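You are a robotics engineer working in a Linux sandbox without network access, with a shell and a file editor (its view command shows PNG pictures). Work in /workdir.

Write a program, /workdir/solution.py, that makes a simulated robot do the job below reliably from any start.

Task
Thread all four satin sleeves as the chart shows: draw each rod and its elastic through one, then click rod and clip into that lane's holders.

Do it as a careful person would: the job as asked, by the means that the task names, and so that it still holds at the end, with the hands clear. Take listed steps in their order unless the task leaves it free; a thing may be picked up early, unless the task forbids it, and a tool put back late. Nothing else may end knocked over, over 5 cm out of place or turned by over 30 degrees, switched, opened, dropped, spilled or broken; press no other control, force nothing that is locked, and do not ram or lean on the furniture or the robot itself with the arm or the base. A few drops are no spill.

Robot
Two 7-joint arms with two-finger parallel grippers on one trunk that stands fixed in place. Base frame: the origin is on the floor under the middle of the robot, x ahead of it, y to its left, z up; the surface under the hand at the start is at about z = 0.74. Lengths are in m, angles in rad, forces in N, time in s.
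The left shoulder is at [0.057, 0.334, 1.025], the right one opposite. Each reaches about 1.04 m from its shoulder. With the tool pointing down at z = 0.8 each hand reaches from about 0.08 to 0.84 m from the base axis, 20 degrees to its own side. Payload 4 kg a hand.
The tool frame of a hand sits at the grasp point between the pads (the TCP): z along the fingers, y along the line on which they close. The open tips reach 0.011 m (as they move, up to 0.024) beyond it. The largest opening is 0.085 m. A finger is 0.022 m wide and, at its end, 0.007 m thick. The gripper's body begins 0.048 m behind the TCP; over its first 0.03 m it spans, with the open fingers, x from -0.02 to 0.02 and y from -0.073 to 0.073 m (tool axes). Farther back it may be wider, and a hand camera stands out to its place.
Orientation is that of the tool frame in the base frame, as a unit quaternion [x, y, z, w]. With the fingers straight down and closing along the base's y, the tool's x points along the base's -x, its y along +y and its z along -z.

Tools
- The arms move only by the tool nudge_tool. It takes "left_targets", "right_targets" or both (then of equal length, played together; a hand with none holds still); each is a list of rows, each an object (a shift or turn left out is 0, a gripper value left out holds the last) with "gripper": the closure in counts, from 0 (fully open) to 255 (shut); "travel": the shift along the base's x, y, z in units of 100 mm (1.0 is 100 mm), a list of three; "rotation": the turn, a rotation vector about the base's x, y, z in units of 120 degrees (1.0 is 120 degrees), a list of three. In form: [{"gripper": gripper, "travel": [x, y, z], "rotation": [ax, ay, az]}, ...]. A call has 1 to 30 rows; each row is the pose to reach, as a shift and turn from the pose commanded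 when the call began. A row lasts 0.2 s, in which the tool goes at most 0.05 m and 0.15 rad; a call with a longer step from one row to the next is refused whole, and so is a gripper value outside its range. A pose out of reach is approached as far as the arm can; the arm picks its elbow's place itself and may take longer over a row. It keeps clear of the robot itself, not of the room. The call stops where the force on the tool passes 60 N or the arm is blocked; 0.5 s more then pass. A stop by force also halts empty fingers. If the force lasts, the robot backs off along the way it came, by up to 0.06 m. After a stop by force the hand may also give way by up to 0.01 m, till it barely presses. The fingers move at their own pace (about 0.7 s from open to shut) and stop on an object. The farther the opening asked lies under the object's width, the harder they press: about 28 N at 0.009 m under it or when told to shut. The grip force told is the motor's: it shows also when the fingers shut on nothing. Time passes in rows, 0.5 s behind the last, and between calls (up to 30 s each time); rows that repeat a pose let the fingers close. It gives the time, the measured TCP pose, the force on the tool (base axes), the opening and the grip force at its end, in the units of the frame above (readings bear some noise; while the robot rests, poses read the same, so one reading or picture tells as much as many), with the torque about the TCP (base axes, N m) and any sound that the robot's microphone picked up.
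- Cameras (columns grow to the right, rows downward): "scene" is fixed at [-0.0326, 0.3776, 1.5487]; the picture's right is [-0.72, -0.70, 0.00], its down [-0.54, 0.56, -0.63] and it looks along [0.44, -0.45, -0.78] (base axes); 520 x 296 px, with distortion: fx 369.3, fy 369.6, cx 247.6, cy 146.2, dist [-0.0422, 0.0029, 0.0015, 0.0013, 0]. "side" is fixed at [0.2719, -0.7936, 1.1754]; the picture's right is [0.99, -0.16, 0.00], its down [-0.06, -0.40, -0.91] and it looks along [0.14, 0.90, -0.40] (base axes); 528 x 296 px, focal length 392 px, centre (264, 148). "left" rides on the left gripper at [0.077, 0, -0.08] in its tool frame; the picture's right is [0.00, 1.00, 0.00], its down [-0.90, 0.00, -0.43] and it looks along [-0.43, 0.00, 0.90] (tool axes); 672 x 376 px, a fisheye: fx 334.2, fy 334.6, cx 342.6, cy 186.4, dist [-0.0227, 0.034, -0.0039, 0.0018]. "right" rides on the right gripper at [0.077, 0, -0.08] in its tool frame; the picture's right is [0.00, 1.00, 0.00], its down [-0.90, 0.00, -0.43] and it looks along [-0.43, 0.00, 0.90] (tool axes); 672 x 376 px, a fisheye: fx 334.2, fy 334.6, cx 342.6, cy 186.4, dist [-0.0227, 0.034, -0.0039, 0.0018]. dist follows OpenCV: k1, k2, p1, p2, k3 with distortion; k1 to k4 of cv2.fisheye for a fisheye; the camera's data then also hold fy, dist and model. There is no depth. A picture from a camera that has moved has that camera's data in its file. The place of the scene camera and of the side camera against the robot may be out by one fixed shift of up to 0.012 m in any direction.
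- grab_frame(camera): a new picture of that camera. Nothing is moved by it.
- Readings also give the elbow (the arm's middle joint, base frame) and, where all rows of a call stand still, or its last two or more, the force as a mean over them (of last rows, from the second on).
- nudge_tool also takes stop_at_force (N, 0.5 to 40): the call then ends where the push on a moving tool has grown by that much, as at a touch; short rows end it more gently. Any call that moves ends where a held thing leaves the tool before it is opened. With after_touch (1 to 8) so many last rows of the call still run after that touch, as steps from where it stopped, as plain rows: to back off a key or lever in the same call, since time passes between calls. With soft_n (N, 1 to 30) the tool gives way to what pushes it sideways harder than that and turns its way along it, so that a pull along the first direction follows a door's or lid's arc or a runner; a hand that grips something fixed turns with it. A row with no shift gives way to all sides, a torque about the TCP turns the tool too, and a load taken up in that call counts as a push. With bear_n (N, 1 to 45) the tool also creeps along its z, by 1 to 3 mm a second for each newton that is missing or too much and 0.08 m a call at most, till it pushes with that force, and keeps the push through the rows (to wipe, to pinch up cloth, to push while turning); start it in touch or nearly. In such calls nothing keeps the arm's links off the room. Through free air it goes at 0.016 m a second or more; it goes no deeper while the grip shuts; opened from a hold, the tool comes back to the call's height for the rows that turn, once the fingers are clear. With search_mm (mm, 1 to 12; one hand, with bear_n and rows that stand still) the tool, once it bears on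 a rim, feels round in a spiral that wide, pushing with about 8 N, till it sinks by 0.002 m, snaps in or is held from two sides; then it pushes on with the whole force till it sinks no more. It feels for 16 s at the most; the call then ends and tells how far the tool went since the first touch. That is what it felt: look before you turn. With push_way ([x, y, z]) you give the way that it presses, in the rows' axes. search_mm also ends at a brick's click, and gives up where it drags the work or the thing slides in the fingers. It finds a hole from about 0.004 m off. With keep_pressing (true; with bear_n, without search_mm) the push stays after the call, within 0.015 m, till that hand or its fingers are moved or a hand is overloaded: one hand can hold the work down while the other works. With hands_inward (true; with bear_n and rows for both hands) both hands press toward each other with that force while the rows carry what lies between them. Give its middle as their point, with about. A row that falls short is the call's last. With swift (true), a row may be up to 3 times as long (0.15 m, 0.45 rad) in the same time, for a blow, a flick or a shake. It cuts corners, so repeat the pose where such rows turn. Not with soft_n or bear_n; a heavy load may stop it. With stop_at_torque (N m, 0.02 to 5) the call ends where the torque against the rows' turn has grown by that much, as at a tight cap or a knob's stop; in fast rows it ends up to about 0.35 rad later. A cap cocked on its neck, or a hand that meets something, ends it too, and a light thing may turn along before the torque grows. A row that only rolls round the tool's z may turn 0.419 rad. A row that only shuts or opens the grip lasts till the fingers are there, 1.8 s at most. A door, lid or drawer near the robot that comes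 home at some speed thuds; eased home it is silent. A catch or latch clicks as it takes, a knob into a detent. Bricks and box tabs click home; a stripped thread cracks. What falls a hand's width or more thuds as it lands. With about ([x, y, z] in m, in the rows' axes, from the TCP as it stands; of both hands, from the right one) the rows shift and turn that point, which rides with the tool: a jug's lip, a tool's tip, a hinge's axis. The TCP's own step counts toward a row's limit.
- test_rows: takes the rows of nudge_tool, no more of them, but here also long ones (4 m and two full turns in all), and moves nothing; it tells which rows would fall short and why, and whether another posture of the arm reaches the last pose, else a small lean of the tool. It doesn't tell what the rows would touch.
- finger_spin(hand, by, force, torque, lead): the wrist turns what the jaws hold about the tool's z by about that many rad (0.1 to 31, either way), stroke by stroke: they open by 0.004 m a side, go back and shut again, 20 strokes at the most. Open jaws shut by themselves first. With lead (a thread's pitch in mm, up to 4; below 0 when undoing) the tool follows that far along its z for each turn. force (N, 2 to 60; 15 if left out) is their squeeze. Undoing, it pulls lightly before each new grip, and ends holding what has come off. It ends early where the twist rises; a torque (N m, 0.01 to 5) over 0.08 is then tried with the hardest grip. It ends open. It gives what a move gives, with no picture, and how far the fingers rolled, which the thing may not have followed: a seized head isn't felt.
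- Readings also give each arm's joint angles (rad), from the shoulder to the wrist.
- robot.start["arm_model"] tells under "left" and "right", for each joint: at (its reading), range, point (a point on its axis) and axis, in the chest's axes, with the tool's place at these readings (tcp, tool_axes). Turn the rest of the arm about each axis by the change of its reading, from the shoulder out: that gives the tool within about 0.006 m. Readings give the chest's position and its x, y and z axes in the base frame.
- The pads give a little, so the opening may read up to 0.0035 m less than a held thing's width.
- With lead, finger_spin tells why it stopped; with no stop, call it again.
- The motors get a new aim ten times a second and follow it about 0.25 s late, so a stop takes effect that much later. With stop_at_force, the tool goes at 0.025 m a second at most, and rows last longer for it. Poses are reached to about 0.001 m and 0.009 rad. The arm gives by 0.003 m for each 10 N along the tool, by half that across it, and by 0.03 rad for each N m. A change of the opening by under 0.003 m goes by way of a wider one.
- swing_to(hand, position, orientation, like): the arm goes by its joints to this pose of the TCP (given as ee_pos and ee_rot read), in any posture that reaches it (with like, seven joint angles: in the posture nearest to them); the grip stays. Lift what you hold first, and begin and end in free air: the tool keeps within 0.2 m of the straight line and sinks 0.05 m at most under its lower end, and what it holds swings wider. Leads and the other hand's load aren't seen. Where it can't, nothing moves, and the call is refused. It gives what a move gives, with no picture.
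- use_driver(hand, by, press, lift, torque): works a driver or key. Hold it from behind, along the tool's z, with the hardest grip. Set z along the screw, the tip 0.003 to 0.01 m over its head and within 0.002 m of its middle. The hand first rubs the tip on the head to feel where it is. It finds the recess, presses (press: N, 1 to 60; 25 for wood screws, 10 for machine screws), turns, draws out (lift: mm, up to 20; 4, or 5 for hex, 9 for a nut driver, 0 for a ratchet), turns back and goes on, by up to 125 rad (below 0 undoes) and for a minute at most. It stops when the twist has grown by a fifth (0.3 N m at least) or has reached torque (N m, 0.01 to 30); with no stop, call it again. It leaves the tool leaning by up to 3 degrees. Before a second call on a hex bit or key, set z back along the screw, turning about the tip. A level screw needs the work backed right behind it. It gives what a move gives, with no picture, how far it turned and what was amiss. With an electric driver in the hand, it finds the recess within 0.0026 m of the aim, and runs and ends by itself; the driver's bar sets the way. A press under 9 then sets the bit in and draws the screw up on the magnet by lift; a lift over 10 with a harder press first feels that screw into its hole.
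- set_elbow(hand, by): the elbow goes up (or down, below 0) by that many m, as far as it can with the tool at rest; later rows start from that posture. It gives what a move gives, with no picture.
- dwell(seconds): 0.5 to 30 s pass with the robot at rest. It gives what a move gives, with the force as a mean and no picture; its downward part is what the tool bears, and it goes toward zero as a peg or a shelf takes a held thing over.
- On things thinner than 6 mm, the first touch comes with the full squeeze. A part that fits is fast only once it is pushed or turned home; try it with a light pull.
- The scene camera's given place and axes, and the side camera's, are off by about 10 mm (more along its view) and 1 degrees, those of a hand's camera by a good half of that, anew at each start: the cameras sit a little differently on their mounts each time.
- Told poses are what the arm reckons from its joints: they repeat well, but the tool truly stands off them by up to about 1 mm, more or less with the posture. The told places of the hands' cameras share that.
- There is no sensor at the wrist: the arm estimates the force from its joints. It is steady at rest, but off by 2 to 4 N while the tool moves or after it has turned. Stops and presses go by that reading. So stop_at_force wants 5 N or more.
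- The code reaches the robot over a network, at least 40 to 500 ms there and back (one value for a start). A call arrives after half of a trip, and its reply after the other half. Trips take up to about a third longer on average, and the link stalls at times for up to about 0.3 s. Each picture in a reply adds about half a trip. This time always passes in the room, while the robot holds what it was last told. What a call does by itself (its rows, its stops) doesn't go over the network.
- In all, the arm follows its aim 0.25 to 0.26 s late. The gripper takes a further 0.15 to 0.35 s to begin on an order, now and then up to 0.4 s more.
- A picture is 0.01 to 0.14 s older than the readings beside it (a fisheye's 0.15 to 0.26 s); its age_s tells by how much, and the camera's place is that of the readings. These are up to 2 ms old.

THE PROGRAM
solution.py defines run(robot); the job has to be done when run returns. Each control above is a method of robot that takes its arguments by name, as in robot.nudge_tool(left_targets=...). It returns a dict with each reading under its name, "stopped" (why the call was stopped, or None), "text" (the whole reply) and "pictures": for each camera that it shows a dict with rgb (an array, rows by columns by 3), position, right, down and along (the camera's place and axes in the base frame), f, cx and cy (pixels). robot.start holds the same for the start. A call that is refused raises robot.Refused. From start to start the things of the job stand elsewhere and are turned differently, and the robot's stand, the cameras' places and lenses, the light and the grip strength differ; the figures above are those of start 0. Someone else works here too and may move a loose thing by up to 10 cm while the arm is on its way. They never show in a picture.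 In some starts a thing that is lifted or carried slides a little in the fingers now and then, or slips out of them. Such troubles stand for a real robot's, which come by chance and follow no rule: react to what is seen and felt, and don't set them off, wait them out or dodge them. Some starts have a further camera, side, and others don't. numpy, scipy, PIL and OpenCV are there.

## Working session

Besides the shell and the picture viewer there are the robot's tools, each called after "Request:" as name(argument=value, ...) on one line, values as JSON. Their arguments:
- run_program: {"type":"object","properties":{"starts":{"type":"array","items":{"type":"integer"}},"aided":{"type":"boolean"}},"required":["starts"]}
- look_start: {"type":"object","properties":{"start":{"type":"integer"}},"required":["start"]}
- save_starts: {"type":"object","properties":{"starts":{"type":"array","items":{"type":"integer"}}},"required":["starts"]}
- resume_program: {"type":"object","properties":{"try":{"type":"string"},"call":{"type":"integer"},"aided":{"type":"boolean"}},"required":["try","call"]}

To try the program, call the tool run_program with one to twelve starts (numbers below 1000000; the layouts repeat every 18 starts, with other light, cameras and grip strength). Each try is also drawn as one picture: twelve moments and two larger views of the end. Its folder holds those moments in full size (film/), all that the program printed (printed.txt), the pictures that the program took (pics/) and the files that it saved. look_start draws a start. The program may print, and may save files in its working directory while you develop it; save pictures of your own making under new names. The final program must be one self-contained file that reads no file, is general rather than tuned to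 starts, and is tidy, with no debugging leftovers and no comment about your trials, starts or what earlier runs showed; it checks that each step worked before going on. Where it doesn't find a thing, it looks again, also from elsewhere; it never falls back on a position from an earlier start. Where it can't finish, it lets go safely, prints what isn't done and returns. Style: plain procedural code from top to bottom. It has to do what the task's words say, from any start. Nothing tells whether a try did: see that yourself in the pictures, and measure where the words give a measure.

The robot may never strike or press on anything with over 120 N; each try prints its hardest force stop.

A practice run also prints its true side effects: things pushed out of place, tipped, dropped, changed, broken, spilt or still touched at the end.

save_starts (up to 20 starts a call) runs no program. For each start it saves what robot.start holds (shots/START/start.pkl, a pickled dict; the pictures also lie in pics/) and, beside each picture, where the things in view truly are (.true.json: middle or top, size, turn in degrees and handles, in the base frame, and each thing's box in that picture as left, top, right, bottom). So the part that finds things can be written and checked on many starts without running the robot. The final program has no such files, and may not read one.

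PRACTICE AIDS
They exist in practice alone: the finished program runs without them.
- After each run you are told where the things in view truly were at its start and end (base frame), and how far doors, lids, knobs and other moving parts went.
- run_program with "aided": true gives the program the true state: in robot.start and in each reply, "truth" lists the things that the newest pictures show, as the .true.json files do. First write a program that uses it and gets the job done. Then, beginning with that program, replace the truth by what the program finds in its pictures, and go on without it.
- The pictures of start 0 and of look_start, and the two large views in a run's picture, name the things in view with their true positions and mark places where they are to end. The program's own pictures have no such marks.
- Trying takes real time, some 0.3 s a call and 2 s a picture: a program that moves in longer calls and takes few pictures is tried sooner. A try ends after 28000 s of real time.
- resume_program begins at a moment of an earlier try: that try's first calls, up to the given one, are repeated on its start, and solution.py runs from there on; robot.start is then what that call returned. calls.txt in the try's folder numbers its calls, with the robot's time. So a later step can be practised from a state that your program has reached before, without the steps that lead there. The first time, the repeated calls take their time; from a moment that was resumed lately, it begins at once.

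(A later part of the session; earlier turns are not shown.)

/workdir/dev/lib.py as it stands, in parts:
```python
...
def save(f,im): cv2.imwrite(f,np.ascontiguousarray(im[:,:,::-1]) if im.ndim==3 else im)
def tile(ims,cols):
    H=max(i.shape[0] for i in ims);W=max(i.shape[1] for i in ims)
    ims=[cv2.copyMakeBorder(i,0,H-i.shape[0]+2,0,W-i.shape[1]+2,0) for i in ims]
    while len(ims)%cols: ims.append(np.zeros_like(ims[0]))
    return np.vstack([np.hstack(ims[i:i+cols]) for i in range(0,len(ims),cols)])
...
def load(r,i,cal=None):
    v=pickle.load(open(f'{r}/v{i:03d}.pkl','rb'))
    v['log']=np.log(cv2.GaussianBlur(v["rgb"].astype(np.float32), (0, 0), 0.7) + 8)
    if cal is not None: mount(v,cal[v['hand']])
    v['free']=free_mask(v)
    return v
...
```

View /workdir/v/a.png

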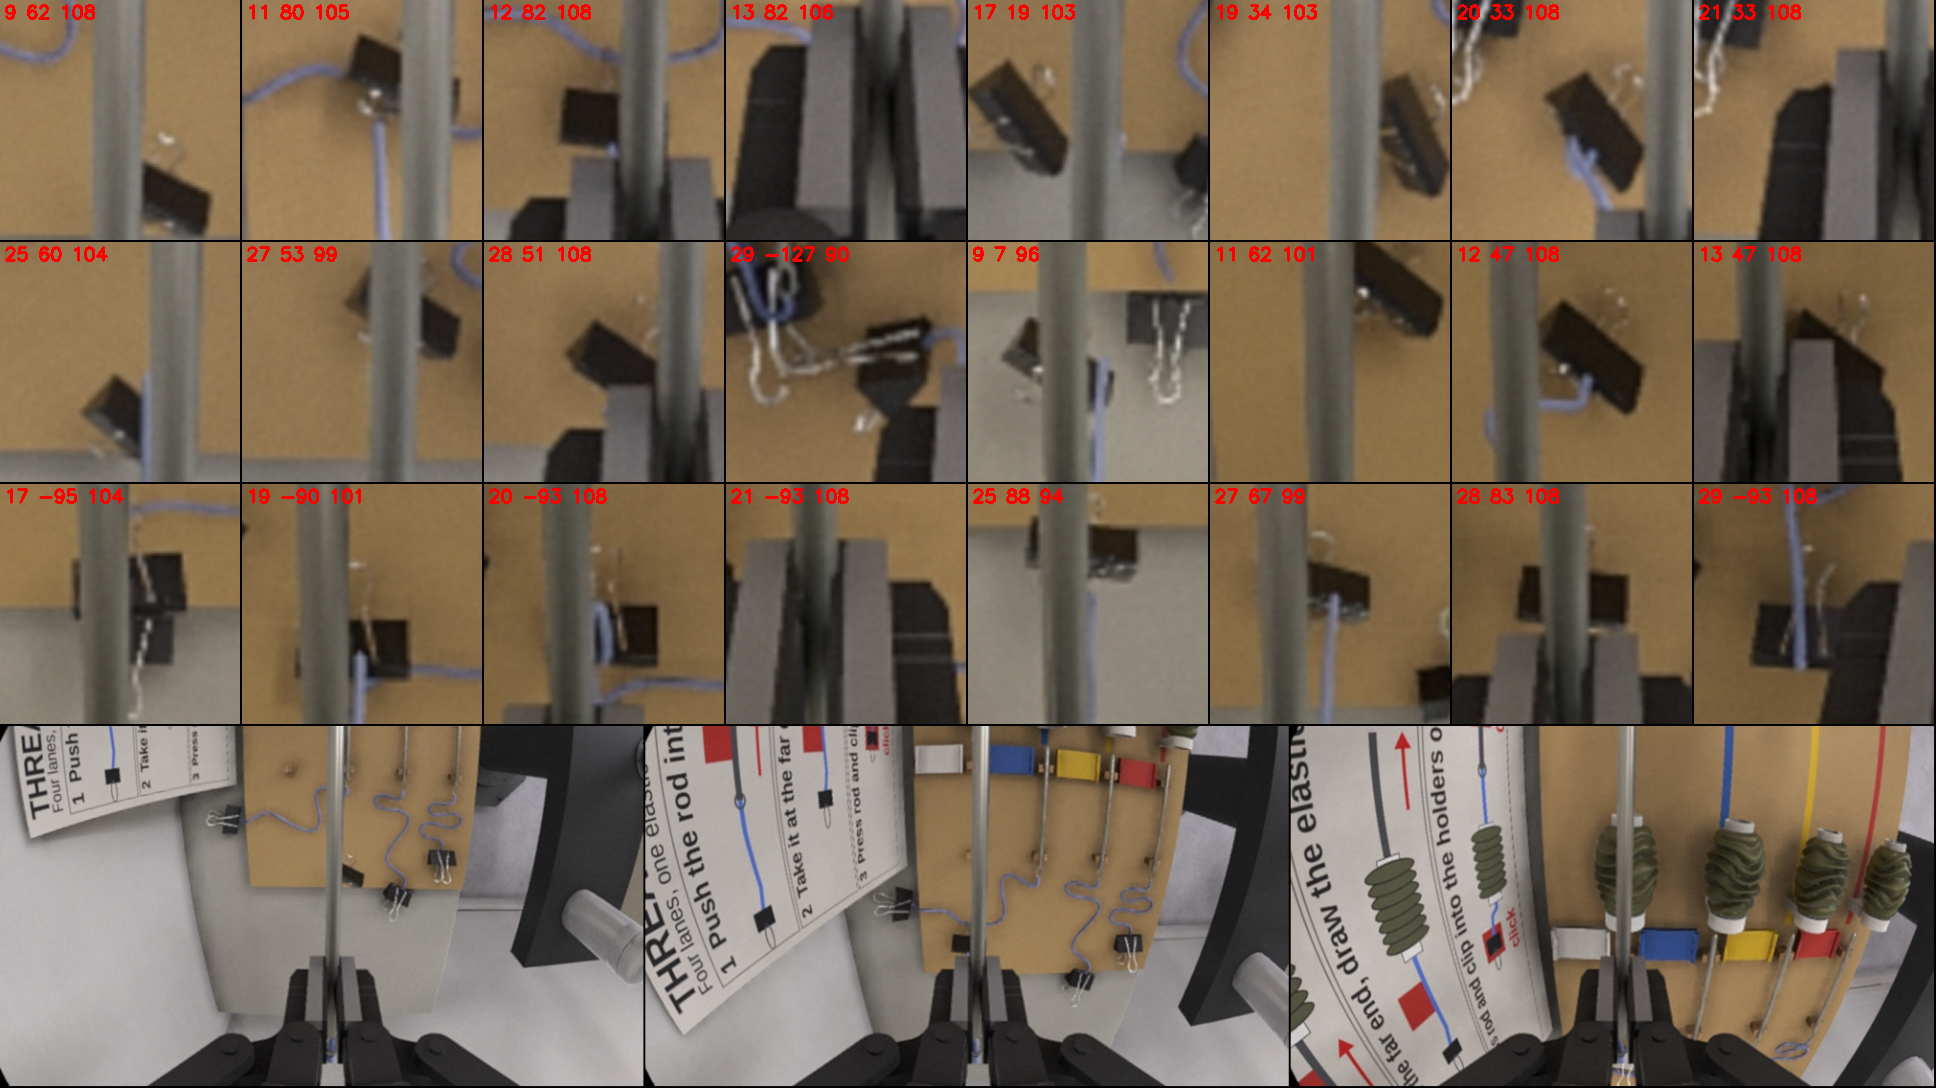

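```bash
cd /workdir; cat > /tmp/t.py <<'E'
exec(open('/workdir/dev/lib.py').read())
ims=[load('runs/009_start14',i)['rgb'] for i in (13,14)]+[load('runs/010_start12',12)['rgb'],load('runs/010_start15',9)['rgb']]
ims+=[load('runs/012_start16',i)['rgb'] for i in (9,15,17,31)]+[load('runs/012_start0',33)['rgb']]
save('v/a.png',tile(ims,3))
E
python /tmp/t.py
```

```text
(no output)
```

View /workdir/v/a.png

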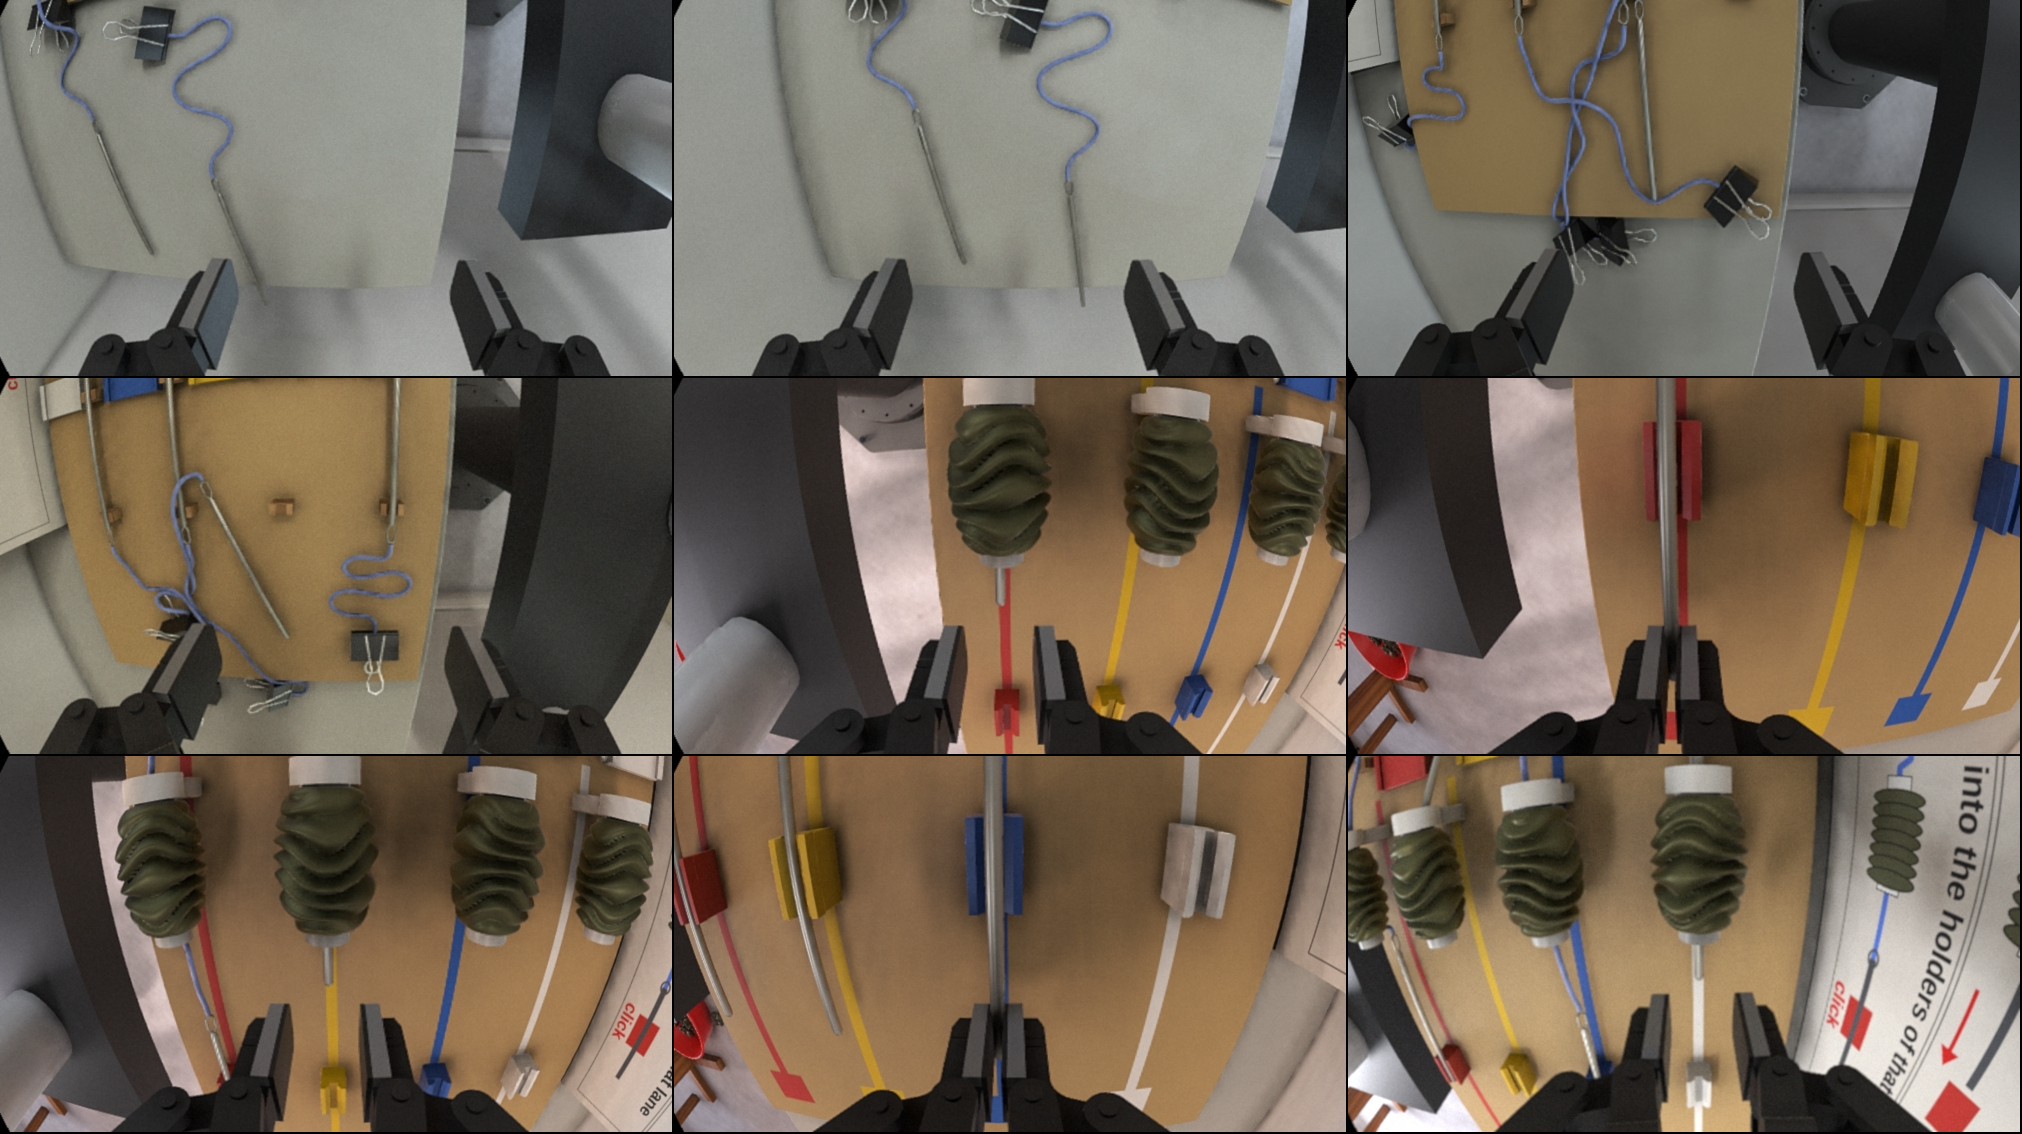

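```bash
cd /workdir; ls; wc -l src/* dev/*; cat src/a_head.py src/b_camera.py
```

```text
dev
pics
runs
shots
solution.py
src
start0
v
   31 src/a_head.py
   94 src/b_camera.py
  190 src/c_jig.py
  148 src/g_motion.py
   37 dev/base0.py
   47 dev/base1.py
    3 dev/build.sh
    0 dev/cal0.pk
   37 dev/camlib.py
   43 dev/common.py
   49 dev/drag.py
   89 dev/fitlib.py
   22 dev/hang.py
   41 dev/lib.py
   24 dev/measure_jig.py
   14 dev/mont.py
   38 dev/survey.py
   33 dev/trace.py
  940 total
"""Thread four sleeves: draw each rod and its elastic through a tube, then click rod and clip home.

The jig frame has its origin in the middle of the board's top face: u runs across the lanes (from
the red to the white one), v along them (from the rod holders to the cradles) and w up.
"""
import itertools
from types import SimpleNamespace

import cv2
import numpy as np
from scipy import ndimage
from scipy.optimize import least_squares
from scipy.spatial import ConvexHull, cKDTree
from scipy.spatial.transform import Rotation

# ---------------------------------------------------------------- sizes of the things (m)

TABLE_Z = 0.74
BOARD_HALF = np.array([0.1672, 0.36])
BOARD_THICK = 0.012
LANE_COLOURS = ("red", "yellow", "blue", "white")
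LANE_U = -0.127 + 0.076 * np.arange(4)
TUBE_W, TUBE_MOUTH_V, TUBE_END_V = 0.0355, 0.040, -0.0385
HOLDER_V, HOLDER_SEAT_W, HOLDER_TOP_W = -0.1755, 0.018, 0.022
TRAY_DU, TRAY_V, TRAY_FLOOR_W = 0.038, 0.0774, 0.006
CRADLE_V, CRADLE_SEAT_W = (0.084, 0.186), 0.0143
ROD_LENGTH, ROD_RADIUS, EYE_LENGTH = 0.15, 0.0025, 0.014
CORD_LENGTH, CORD_RADIUS = 0.24, 0.0018
TIP_REACH = 0.024            # how far the shut fingertips reach beyond the TCP
HANDS = ("left", "right")


# ---------------------------------------------------------------- hand cameras

def unit(vector):
    return vector / np.maximum(np.linalg.norm(vector, axis=-1, keepdims=True), 1e-12)


def make_view(picture, hand, reading):
    """A hand camera's picture with its told place and the mask of what the fingers leave free."""
    left, _, right = np.linalg.svd(np.array([picture["right"], picture["down"], picture["along"]], float).T)
    view = {"rgb": picture["rgb"], "hand": hand, "told_place": np.array(picture["position"], float),
            "told_axes": left @ right, "focal": np.array([picture["f"], picture["fy"]]),
            "centre": np.array([picture["cx"], picture["cy"]]), "dist": np.array(picture["dist"], float),
            "tcp": np.array(reading[hand + "_ee_pos"], float),
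            "tool": Rotation.from_quat(reading[hand + "_ee_rot"]).as_matrix(),
            "width": reading[hand + "_width"]}
    view["log"] = np.log(cv2.GaussianBlur(view["rgb"].astype(np.float32), (0, 0), 0.7) + 8)
    return view


def mount(view, error):
    """Correct the view's place by the camera's mounting error (shift and turn in its own axes)."""
    view["place"] = view["told_place"] + view["told_axes"] @ error[:3]
    view["axes"] = view["told_axes"] @ Rotation.from_rotvec(error[3:]).as_matrix()
    return view


def lens_stretch(view, angle):
    k, square = view["dist"], angle * angle
    return 1 + square * (k[0] + square * (k[1] + square * (k[2] + square * k[3])))


def project(view, points):
    local = (points - view["place"]) @ view["axes"]
    radius = np.maximum(np.hypot(local[..., 0], local[..., 1]), 1e-9)
    angle = np.minimum(np.arctan2(radius, local[..., 2]), 1.6)
    return local[..., :2] * (angle * lens_stretch(view, angle) / radius)[..., None] * view["focal"] + view["centre"]


def rays(view, pixels):
    flat = (pixels - view["centre"]) / view["focal"]
    angle = radius = np.maximum(np.hypot(flat[..., 0], flat[..., 1]), 1e-9)
    for _ in range(6):
        angle = radius / lens_stretch(view, angle)
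    local = np.concatenate([flat * (np.sin(angle) / radius)[..., None], np.cos(angle)[..., None]], -1)
    return local @ view["axes"].T


def sample(image, pixels, outside=0.0):
    """Bilinear values of an image at an array of (column, row) places."""
    flat = np.asarray(pixels, np.float32).reshape(-1, 2)
    count = len(flat)
    flat = np.concatenate([flat, np.zeros((1024 - count % 1024, 2), np.float32)]).reshape(-1, 1024, 2)
    values = cv2.remap(image, flat, None, cv2.INTER_LINEAR, borderValue=[outside] * 3)
    return values.reshape((-1,) + image.shape[2:])[:count].reshape(np.shape(pixels)[:-1] + image.shape[2:])


def box(x0, x1, y0, y1, z0, z1):
    return np.array(list(itertools.product((x0, x1), (y0, y1), (z0, z1))), float)


def finger_parts(width):
    """Convex hulls round pads, finger backs and links, in the tool frame."""
    half = width / 2
    tip = 0.011 + 0.013 * np.sqrt(max(0.0, 1 - (width / 0.086) ** 2))
    parts = []
    for side in (-1, 1):
        pad = box(-0.012, 0.012, half - 0.001, half + 0.009, tip - 0.038, tip + 0.001)
        back = np.vstack([box(-0.009, 0.009, half, half + 0.012, tip - 0.012, tip - 0.010),
                          box(-0.009, 0.009, half, half + 0.018, tip - 0.045, tip - 0.035)])
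        links = np.vstack([box(-0.020, 0.020, half + 0.001, half + 0.033, tip - 0.050, tip - 0.038),
                           box(-0.020, 0.020, 0.008, 0.073, -0.095, -0.075)])
        parts += [part * [1, side, 1] for part in (pad, back, links)]
    return parts


def outline(view, corners):
    """The picture polygon of a convex body."""
    first, second = np.triu_indices(len(corners), 1)
    points = np.vstack([corners[first] + (corners[second] - corners[first]) * t for t in np.linspace(0, 1, 5)])
    return cv2.convexHull(np.round(np.clip(project(view, points), -4000, 4000)).astype(np.int32))


def free_mask(view, margin=2):
    """1 where the picture shows the room, 0 on the fingers, the border and the lens's dark corners."""
    height, width = view["rgb"].shape[:2]
    columns, rows = np.meshgrid(np.arange(width), np.arange(height))
    radius = np.hypot((columns - view["centre"][0]) / view["focal"][0], (rows - view["centre"][1]) / view["focal"][1])
    mask = (radius < 1.04).astype(np.uint8)
    for part in finger_parts(view["width"]):
        cv2.fillConvexPoly(mask, outline(view, part @ view["tool"].T + view["tcp"]), 0)
    kernel = np.ones((2 * margin + 1, 2 * margin + 1), np.uint8)
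    return cv2.erode(mask, kernel, borderValue=0).astype(np.float32)
```

```bash
cd /workdir; cat src/c_jig.py src/g_motion.py
```

```text
# ---------------------------------------------------------------- the jig: model, search and fit

def prism(profile, v0, v1):
    return np.array([[u, v, w] for u, w in profile for v in (v0, v1)])


def cylinder(u, w, radius, v0, v1, sides=12):
    angles = np.arange(sides) * 2 * np.pi / sides
    return prism(zip(u + radius * np.cos(angles), w + radius * np.sin(angles)), v0, v1)


def jig_parts():
    """The jig as named convex parts, in the jig frame."""
    parts = [("board", box(-BOARD_HALF[0], BOARD_HALF[0], -BOARD_HALF[1], BOARD_HALF[1], -BOARD_THICK, 0))]
    for colour, u in zip(LANE_COLOURS, LANE_U):
        tray = u + TRAY_DU
        shapes = [box(u - 0.0034, u + 0.0034, -0.324, 0.058, 0, 0.0002),
                  box(u - 0.0143, u + 0.0143, -0.3385, -0.31, 0, 0.0002),
                  box(u - 0.0085, u + 0.0085, HOLDER_V - 0.016, HOLDER_V + 0.016, 0, 0.0155),
                  box(tray - 0.0246, tray + 0.0246, TRAY_V - 0.0151, TRAY_V + 0.0151, 0, TRAY_FLOOR_W)]
        for side in (-1, 1):
            jaw = ((0.003, 0.0155), (0.0085, 0.0155), (0.009, HOLDER_TOP_W), (0.006, HOLDER_TOP_W), (0.003, 0.019))
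            shapes.append(prism([(u + side * du, w) for du, w in jaw], HOLDER_V - 0.016, HOLDER_V + 0.016))
            shapes.append(box(tray + side * 0.021, tray + side * 0.0246, TRAY_V - 0.0151, TRAY_V + 0.0151, 0, 0.0098))
        parts += [(colour, shape) for shape in shapes]
        parts += [("tube", cylinder(u, TUBE_W, 0.0145, 0.026, TUBE_MOUTH_V)),
                  ("tube", cylinder(u, TUBE_W, 0.0103, TUBE_END_V, 0.026)),
                  ("tube", box(u - 0.008, u + 0.008, 0.028, TUBE_MOUTH_V, 0, TUBE_W)),
                  ("sleeve", np.vstack([cylinder(u, TUBE_W, 0.0225, -0.018, 0.012),
                                        cylinder(u, TUBE_W, 0.0145, -0.034, 0.027)]))]
        parts += [("cradle", box(u - 0.009, u + 0.009, v - 0.004, v + 0.004, 0, 0.0175)) for v in CRADLE_V]
    return [(name, corners, ConvexHull(corners).equations) for name, corners in parts]


JIG_PARTS = jig_parts()
JIG_NAMES = np.array([part[0] for part in JIG_PARTS] + ["none"])


def turn_z(angle):
    return np.array([[np.cos(angle), -np.sin(angle), 0], [np.sin(angle), np.cos(angle), 0], [0, 0, 1]])


def to_base(jig, points):
    """jig is (x, y, z, yaw) of the jig frame in the base frame."""
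    return np.asarray(points, float) @ turn_z(jig[3]).T + jig[:3]


def to_jig(jig, points):
    return (np.asarray(points, float) - jig[:3]) @ turn_z(jig[3])


def first_hit(origin, directions, hulls):
    """For each ray the index of the first convex hull that it meets (-1 for none) and the distance."""
    nearest, index = np.full(len(directions), np.inf), np.full(len(directions), -1)
    for number, planes in enumerate(hulls):
        slope = directions @ planes[:, :3].T
        reach = -(planes[:, :3] @ origin + planes[:, 3]) / np.where(np.abs(slope) < 1e-12, 1e-12, slope)
        enter = np.where(slope < 0, reach, 0).max(1)
        hit = (enter <= np.where(slope >= 0, reach, np.inf).min(1)) & (enter < nearest)
        nearest[hit], index[hit] = enter[hit], number
    return index, nearest


def colour_feature(log, name):
    """A value that is higher on the named colour than on what surrounds it."""
    red, green, blue = log[..., 0], log[..., 1], log[..., 2]
    return {"red": red - green, "yellow": 0.8 * (green - blue), "blue": 0.6 * (blue - red),
            "white": 1.5 * (blue - red), "board": 1.2 * (red - blue)}[name]


def find_jig(views):
    """Rough jig pose from the red, yellow and blue markings, or None."""
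    step = 0.003
    xs, ys = np.meshgrid(np.arange(-0.05, 1.0, step), np.arange(-0.9, 0.7, step), indexing="ij")
    plane = np.stack([xs, ys, np.full_like(xs, TABLE_Z + BOARD_THICK + 0.003)], -1)
    evidence = np.zeros((3,) + xs.shape, np.float32)
    for view in views:
        pixels = project(view, plane)
        for layer, (colour, level) in zip(evidence, (("red", 0.65), ("yellow", 0.8), ("blue", 0.4))):
            mask = (colour_feature(view["log"], colour) > level) * free_mask(view)
            np.maximum(layer, sample(mask, pixels), out=layer)
    evidence = [cv2.GaussianBlur(layer, (0, 0), 1.5) for layer in evidence]
    best_score, best = 0.0, None
    for yaw in np.radians(np.arange(-20, 20.1, 1.0)):
        scores = []
        for layer, colour in zip(evidence, LANE_COLOURS):
            template = np.zeros((181, 261), np.float32)
            for name, corners, _ in JIG_PARTS:
                if name == colour:
                    cells = (corners @ turn_z(yaw).T)[:, 1::-1] / step + [130, 90]
                    cv2.fillConvexPoly(template, cv2.convexHull(np.round(cells).astype(np.int32)), 1)
            scores.append(np.maximum(cv2.filter2D(layer, -1, template / template.sum(), borderType=0), 0))
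        score = sum(np.sqrt(score) for score in scores) / 3
        row, column = np.unravel_index(score.argmax(), score.shape)
        if score[row, column] > best_score:
            best_score = score[row, column]
            best = np.array([xs[row, column], ys[row, column], TABLE_Z + BOARD_THICK, yaw])
    return best if best_score > 0.4 else None


def jig_edges(view, jig):
    """Points on the outlines of the board and of its coloured parts that the view should show."""
    origin = to_jig(jig, view["place"])
    points, tangents, owners = [], [], []
    for name, corners, _ in JIG_PARTS:
        if name in LANE_COLOURS or name == "board":
            offsets = corners - origin
            ring = corners[ConvexHull(offsets[:, :2] / -offsets[:, 2:]).vertices]
            for start, end in zip(ring, np.roll(ring, -1, 0)):
                length = np.linalg.norm(end - start)
                count = int(length / (0.004 if length < 0.06 else 0.01))
                points += [start + (end - start) * (i + 0.5) / count for i in range(count)]
                tangents += [(end - start) / length] * count
                owners += [name] * count
    points, owners = np.array(points), np.array(owners)
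    pixels = project(view, to_base(jig, points))
    along = unit(project(view, to_base(jig, points + 1e-4 * np.array(tangents))) - pixels)
    normals = np.stack([-along[:, 1], along[:, 0]], 1)
    keep = sample(free_mask(view, 5), pixels) > 0.99
    points, owners, pixels, normals = points[keep], owners[keep], pixels[keep], normals[keep]
    hulls = [part[2] for part in JIG_PARTS]
    inner, outer, farther = (JIG_NAMES[first_hit(origin, rays(view, pixels + shift * normals) @ turn_z(jig[3]), hulls)[0]]
                             for shift in (-0.5, 0.7, 3.0))
    beyond = np.where(owners == "board", "none", "board")
    keep = (inner == owners) & (outer == beyond) & (farther == beyond)
    return points[keep], pixels[keep], normals[keep], owners[keep]


def measure_edges(view, pixels, normals, owners, reach):
    """How far along its normal each edge truly lies (pixels); nan where none is seen."""
    steps = np.arange(-reach - 3, reach + 3.01, 0.5)
    lines = pixels[:, None] + steps[None, :, None] * normals[:, None]
    colours, logs = sample(view["rgb"].astype(np.float32), lines), sample(view["log"], lines)
    shifts = np.full(len(pixels), np.nan)
    for i, name in enumerate(owners):
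        feature = colour_feature(logs[i], name)
        drop = feature[3:-9] - feature[9:-3]
        k = drop.argmax()
        if drop[k] > 0.25:
            piece = colours[i, k + 1:k + 12] - colours[i, k + 11]
            inside = np.clip(piece @ piece[0] / (piece[0] @ piece[0] + 1e-6), 0, 1)
            shifts[i] = steps[k + 1] + 0.5 * (inside.sum() - 0.5)
    return shifts


def softened(gaps, scale):
    """Residuals whose squares grow only slowly beyond the scale, so that outliers count for little."""
    return np.sign(gaps) * scale * np.sqrt(np.log1p((gaps / scale) ** 2))


def fit_jig(views, jig, errors, reaches, calibrate):
    """Fit the jig pose, and with calibrate the cameras' mounting errors too, to the views' edges.

    Returns the pose, the errors and the share of the expected edges that was found in place.
    """
    start = np.concatenate([jig] + [errors[hand] for hand in HANDS])
    leeway = np.array([1, 1, 0.0003 if calibrate else 0.0001, 1] + ([0.004] * 3 + [0.008] * 3) * 2)
    free = 16 if calibrate else 4
    values, share = start.copy(), 0.0

    def unpack(x):
        x = np.concatenate([x, start[free:]])
        return x[:4], {"left": x[4:10], "right": x[10:16]}

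    for reach in reaches:
        jig, errors = unpack(values[:free])
        found, expected = [], 0
        for view in views:
            points, pixels, normals, owners = jig_edges(mount(view, errors[view["hand"]]), jig)
            shifts = measure_edges(view, pixels, normals, owners, reach)
            seen = np.isfinite(shifts)
            expected += len(points)
            found.append((points[seen], (pixels + shifts[:, None] * normals)[seen], normals[seen]))

        def misfit(x):
            pose, mounts = unpack(x)
            gaps = [((project(mount(view, mounts[view["hand"]]), to_base(pose, points)) - targets) * normals).sum(1)
                    for view, (points, targets, normals) in zip(views, found)]
            return np.concatenate([softened(np.concatenate(gaps), scale), (x - start[:free]) / leeway[:free]])

        scale = max(0.6, reach / 5)
        result = least_squares(misfit, values[:free], x_scale=1e-3, max_nfev=15)
        values[:free] = result.x
        share = np.count_nonzero(np.abs(result.fun[:-free]) < softened(1.5, scale)) / max(expected, 40)
    jig, errors = unpack(values[:free])
    for view in views:
        mount(view, errors[view["hand"]])
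    return jig, errors, share



# ---------------------------------------------------------------- moving the hands
# A pose is (x, y, z, yaw, lean_x, lean_y): the tool points down, is turned by yaw about the
# vertical and is then leant by a level rotation vector. Yaw is kept unwrapped, like the wrist joint.

DOWN = Rotation.from_quat([0, 1, 0, 0])
SHOULDER = {"left": np.array([0.057, 0.334, 1.025]), "right": np.array([0.057, -0.334, 1.025])}
WRIST_BEHIND_TCP, WRIST_RANGE = 0.3095, (0.275, 0.705)


def orientation(pose):
    return Rotation.from_rotvec([pose[4], pose[5], 0]) * Rotation.from_rotvec([0, 0, pose[3]]) * DOWN


def bearing(hand, place):
    """The direction from the hand's shoulder to a place."""
    return np.arctan2(place[1] - SHOULDER[hand][1], place[0] - SHOULDER[hand][0])


def near_angle(angle, reference):
    return angle + 2 * np.pi * np.round((reference - angle) / (2 * np.pi))


def middle_yaw(hand, place):
    """The yaw at which the wrist joint is in the middle of its range."""
    return bearing(hand, place) + (np.pi if hand == "left" else -np.pi)


def pose_of(place, axes, yaw_near):
    """The pose of a tool with these axes (as columns), with its yaw unwrapped near yaw_near."""
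    swing = np.cross([0, 0, -1], axes[:, 2])
    lean = unit(swing) * np.arctan2(np.linalg.norm(swing), -axes[2, 2])
    upright = Rotation.from_rotvec(-lean).apply(axes[:, 1])
    return np.array([*place, near_angle(np.arctan2(-upright[0], upright[1]), yaw_near), lean[0], lean[1]])


def measured_pose(reading, hand):
    place = np.array(reading[hand + "_ee_pos"], float)
    wrist_joint = reading[hand + "_joint angles"][6]
    yaw_near = middle_yaw(hand, place) + (-wrist_joint if hand == "left" else wrist_joint)
    return pose_of(place, Rotation.from_quat(reading[hand + "_ee_rot"]).as_matrix(), yaw_near)


def wrist_offset(hand, pose):
    return pose[:3] - WRIST_BEHIND_TCP * orientation(pose).apply([0, 0, 1]) - SHOULDER[hand]


def overreach(hand, pose):
    """How far the wrist would lie beyond the arm's easy reach; below 0 where it is too near."""
    distance = np.linalg.norm(wrist_offset(hand, pose))
    return distance - np.clip(distance, *WRIST_RANGE)


def upright(hand, place, yaw):
    """A pose with the tool pointing down, leant only as far as the reach needs."""
    pose = np.array([*place, yaw, 0.0, 0.0])
    angle = bearing(hand, place)
    way = np.sign(overreach(hand, pose))
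    while way * overreach(hand, pose) > 0 and np.hypot(*pose[4:]) < 0.6:
        pose[4:] += way * 0.02 * np.array([np.sin(angle), -np.cos(angle)])
    return pose


def shifted(pose, shift):
    return np.concatenate([pose[:3] + shift, pose[3:]])


def closure(opening):
    return int(np.clip(round(255 * (1 - opening / 0.085)), 0, 255))


def play(cell, paths, openings=None, **options):
    """Play lists of poses of equal length, one for each moving hand. Returns why it stopped, or None."""
    count = len(next(iter(paths.values())))
    cell.sounds = ""
    for first in range(0, count, 20):
        arguments = {}
        for hand, path in paths.items():
            origin = cell.pose[hand]
            rows = [{"travel": ((pose - origin)[:3] * 10).tolist(),
                     "rotation": ((orientation(pose) * orientation(origin).inv()).as_rotvec() / np.radians(120)).tolist()}
                    for pose in path[first:first + 20]]
            if openings and hand in openings:
                rows[0]["gripper"] = closure(openings[hand])
            arguments[hand + "_targets"] = rows
        cell.reading = reply = cell.robot.nudge_tool(**arguments, **options)
        cell.sounds += " ".join(line for line in reply["text"].splitlines() if line.startswith("heard"))
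        for hand, path in paths.items():
            cell.pose[hand] = path[first:first + 20][-1].copy()
        fell_short = "out of reach" in reply["text"]
        if reply["stopped"] or fell_short:
            for hand in paths:
                cell.pose[hand] = measured_pose(reply, hand)
            return reply["stopped"] or "out of reach"
    return None


def move(cell, goals, openings=None, step=0.04, hold=0, **options):
    """Move hands along straight lines to their goal poses, then hold for some rows."""
    changes = {hand: goal - cell.pose[hand] for hand, goal in goals.items()}
    count = max(max(1, int(np.ceil(np.linalg.norm(change[:3]) / step)), int(np.ceil(np.linalg.norm(change[3:]) / 0.14)))
                for change in changes.values())
    shares = np.minimum(np.arange(1, count + hold + 1) / count, 1)
    return play(cell, {hand: [cell.pose[hand] + share * change for share in shares] for hand, change in changes.items()},
                openings, **options)


def elbow_offset(cell, hand):
    """How far the elbow stands off the upright plane through shoulder and wrist."""
    across = unit(np.cross([0, 0, 1], wrist_offset(hand, cell.pose[hand])))
    return (np.array(cell.reading[hand + "_elbow"]) - SHOULDER[hand]) @ across


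def raise_elbow(cell, hand):
    """Keep the elbow up, where it is clear of the walls."""
    if abs(elbow_offset(cell, hand)) > 0.13:
        cell.reading = cell.robot.set_elbow(hand=hand, by=0.2)


def take_posture(cell, hand):
    """Bring the arm into its elbow-up posture with the hand facing ahead; it has to be in free air."""
    place, sign = cell.pose[hand][:3], 1 if hand == "left" else -1
    angle = bearing(hand, place)
    like = [-sign * angle, 0.2, 0.0, 1.6, 0.0, 1.35, np.pi + sign * angle]
    if np.abs(np.array(cell.reading[hand + "_joint angles"]) - like).max() > 1.2:
        cell.reading = cell.robot.swing_to(hand=hand, position=place.tolist(), orientation=DOWN.as_quat().tolist(), like=like)
        cell.pose[hand] = measured_pose(cell.reading, hand)
    raise_elbow(cell, hand)


def set_fingers(cell, hand, opening):
    """Open or shut the fingers where the hand stands, and return the opening that they reach."""
    move(cell, {hand: cell.pose[hand]}, {hand: opening}, hold=2)
    return cell.reading[hand + "_width"]


def look(cell, hand):
    """A view from the hand, which has to be at rest."""
    reply = cell.robot.grab_frame(camera=hand)
    view = mount(make_view(reply["pictures"][hand], hand, cell.reading), cell.errors[hand])
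    view["free"] = free_mask(view)
    return view


def look_from(cell, hand, pose, opening=None):
    move(cell, {hand: pose}, None if opening is None else {hand: opening}, hold=2)
    return look(cell, hand)
```

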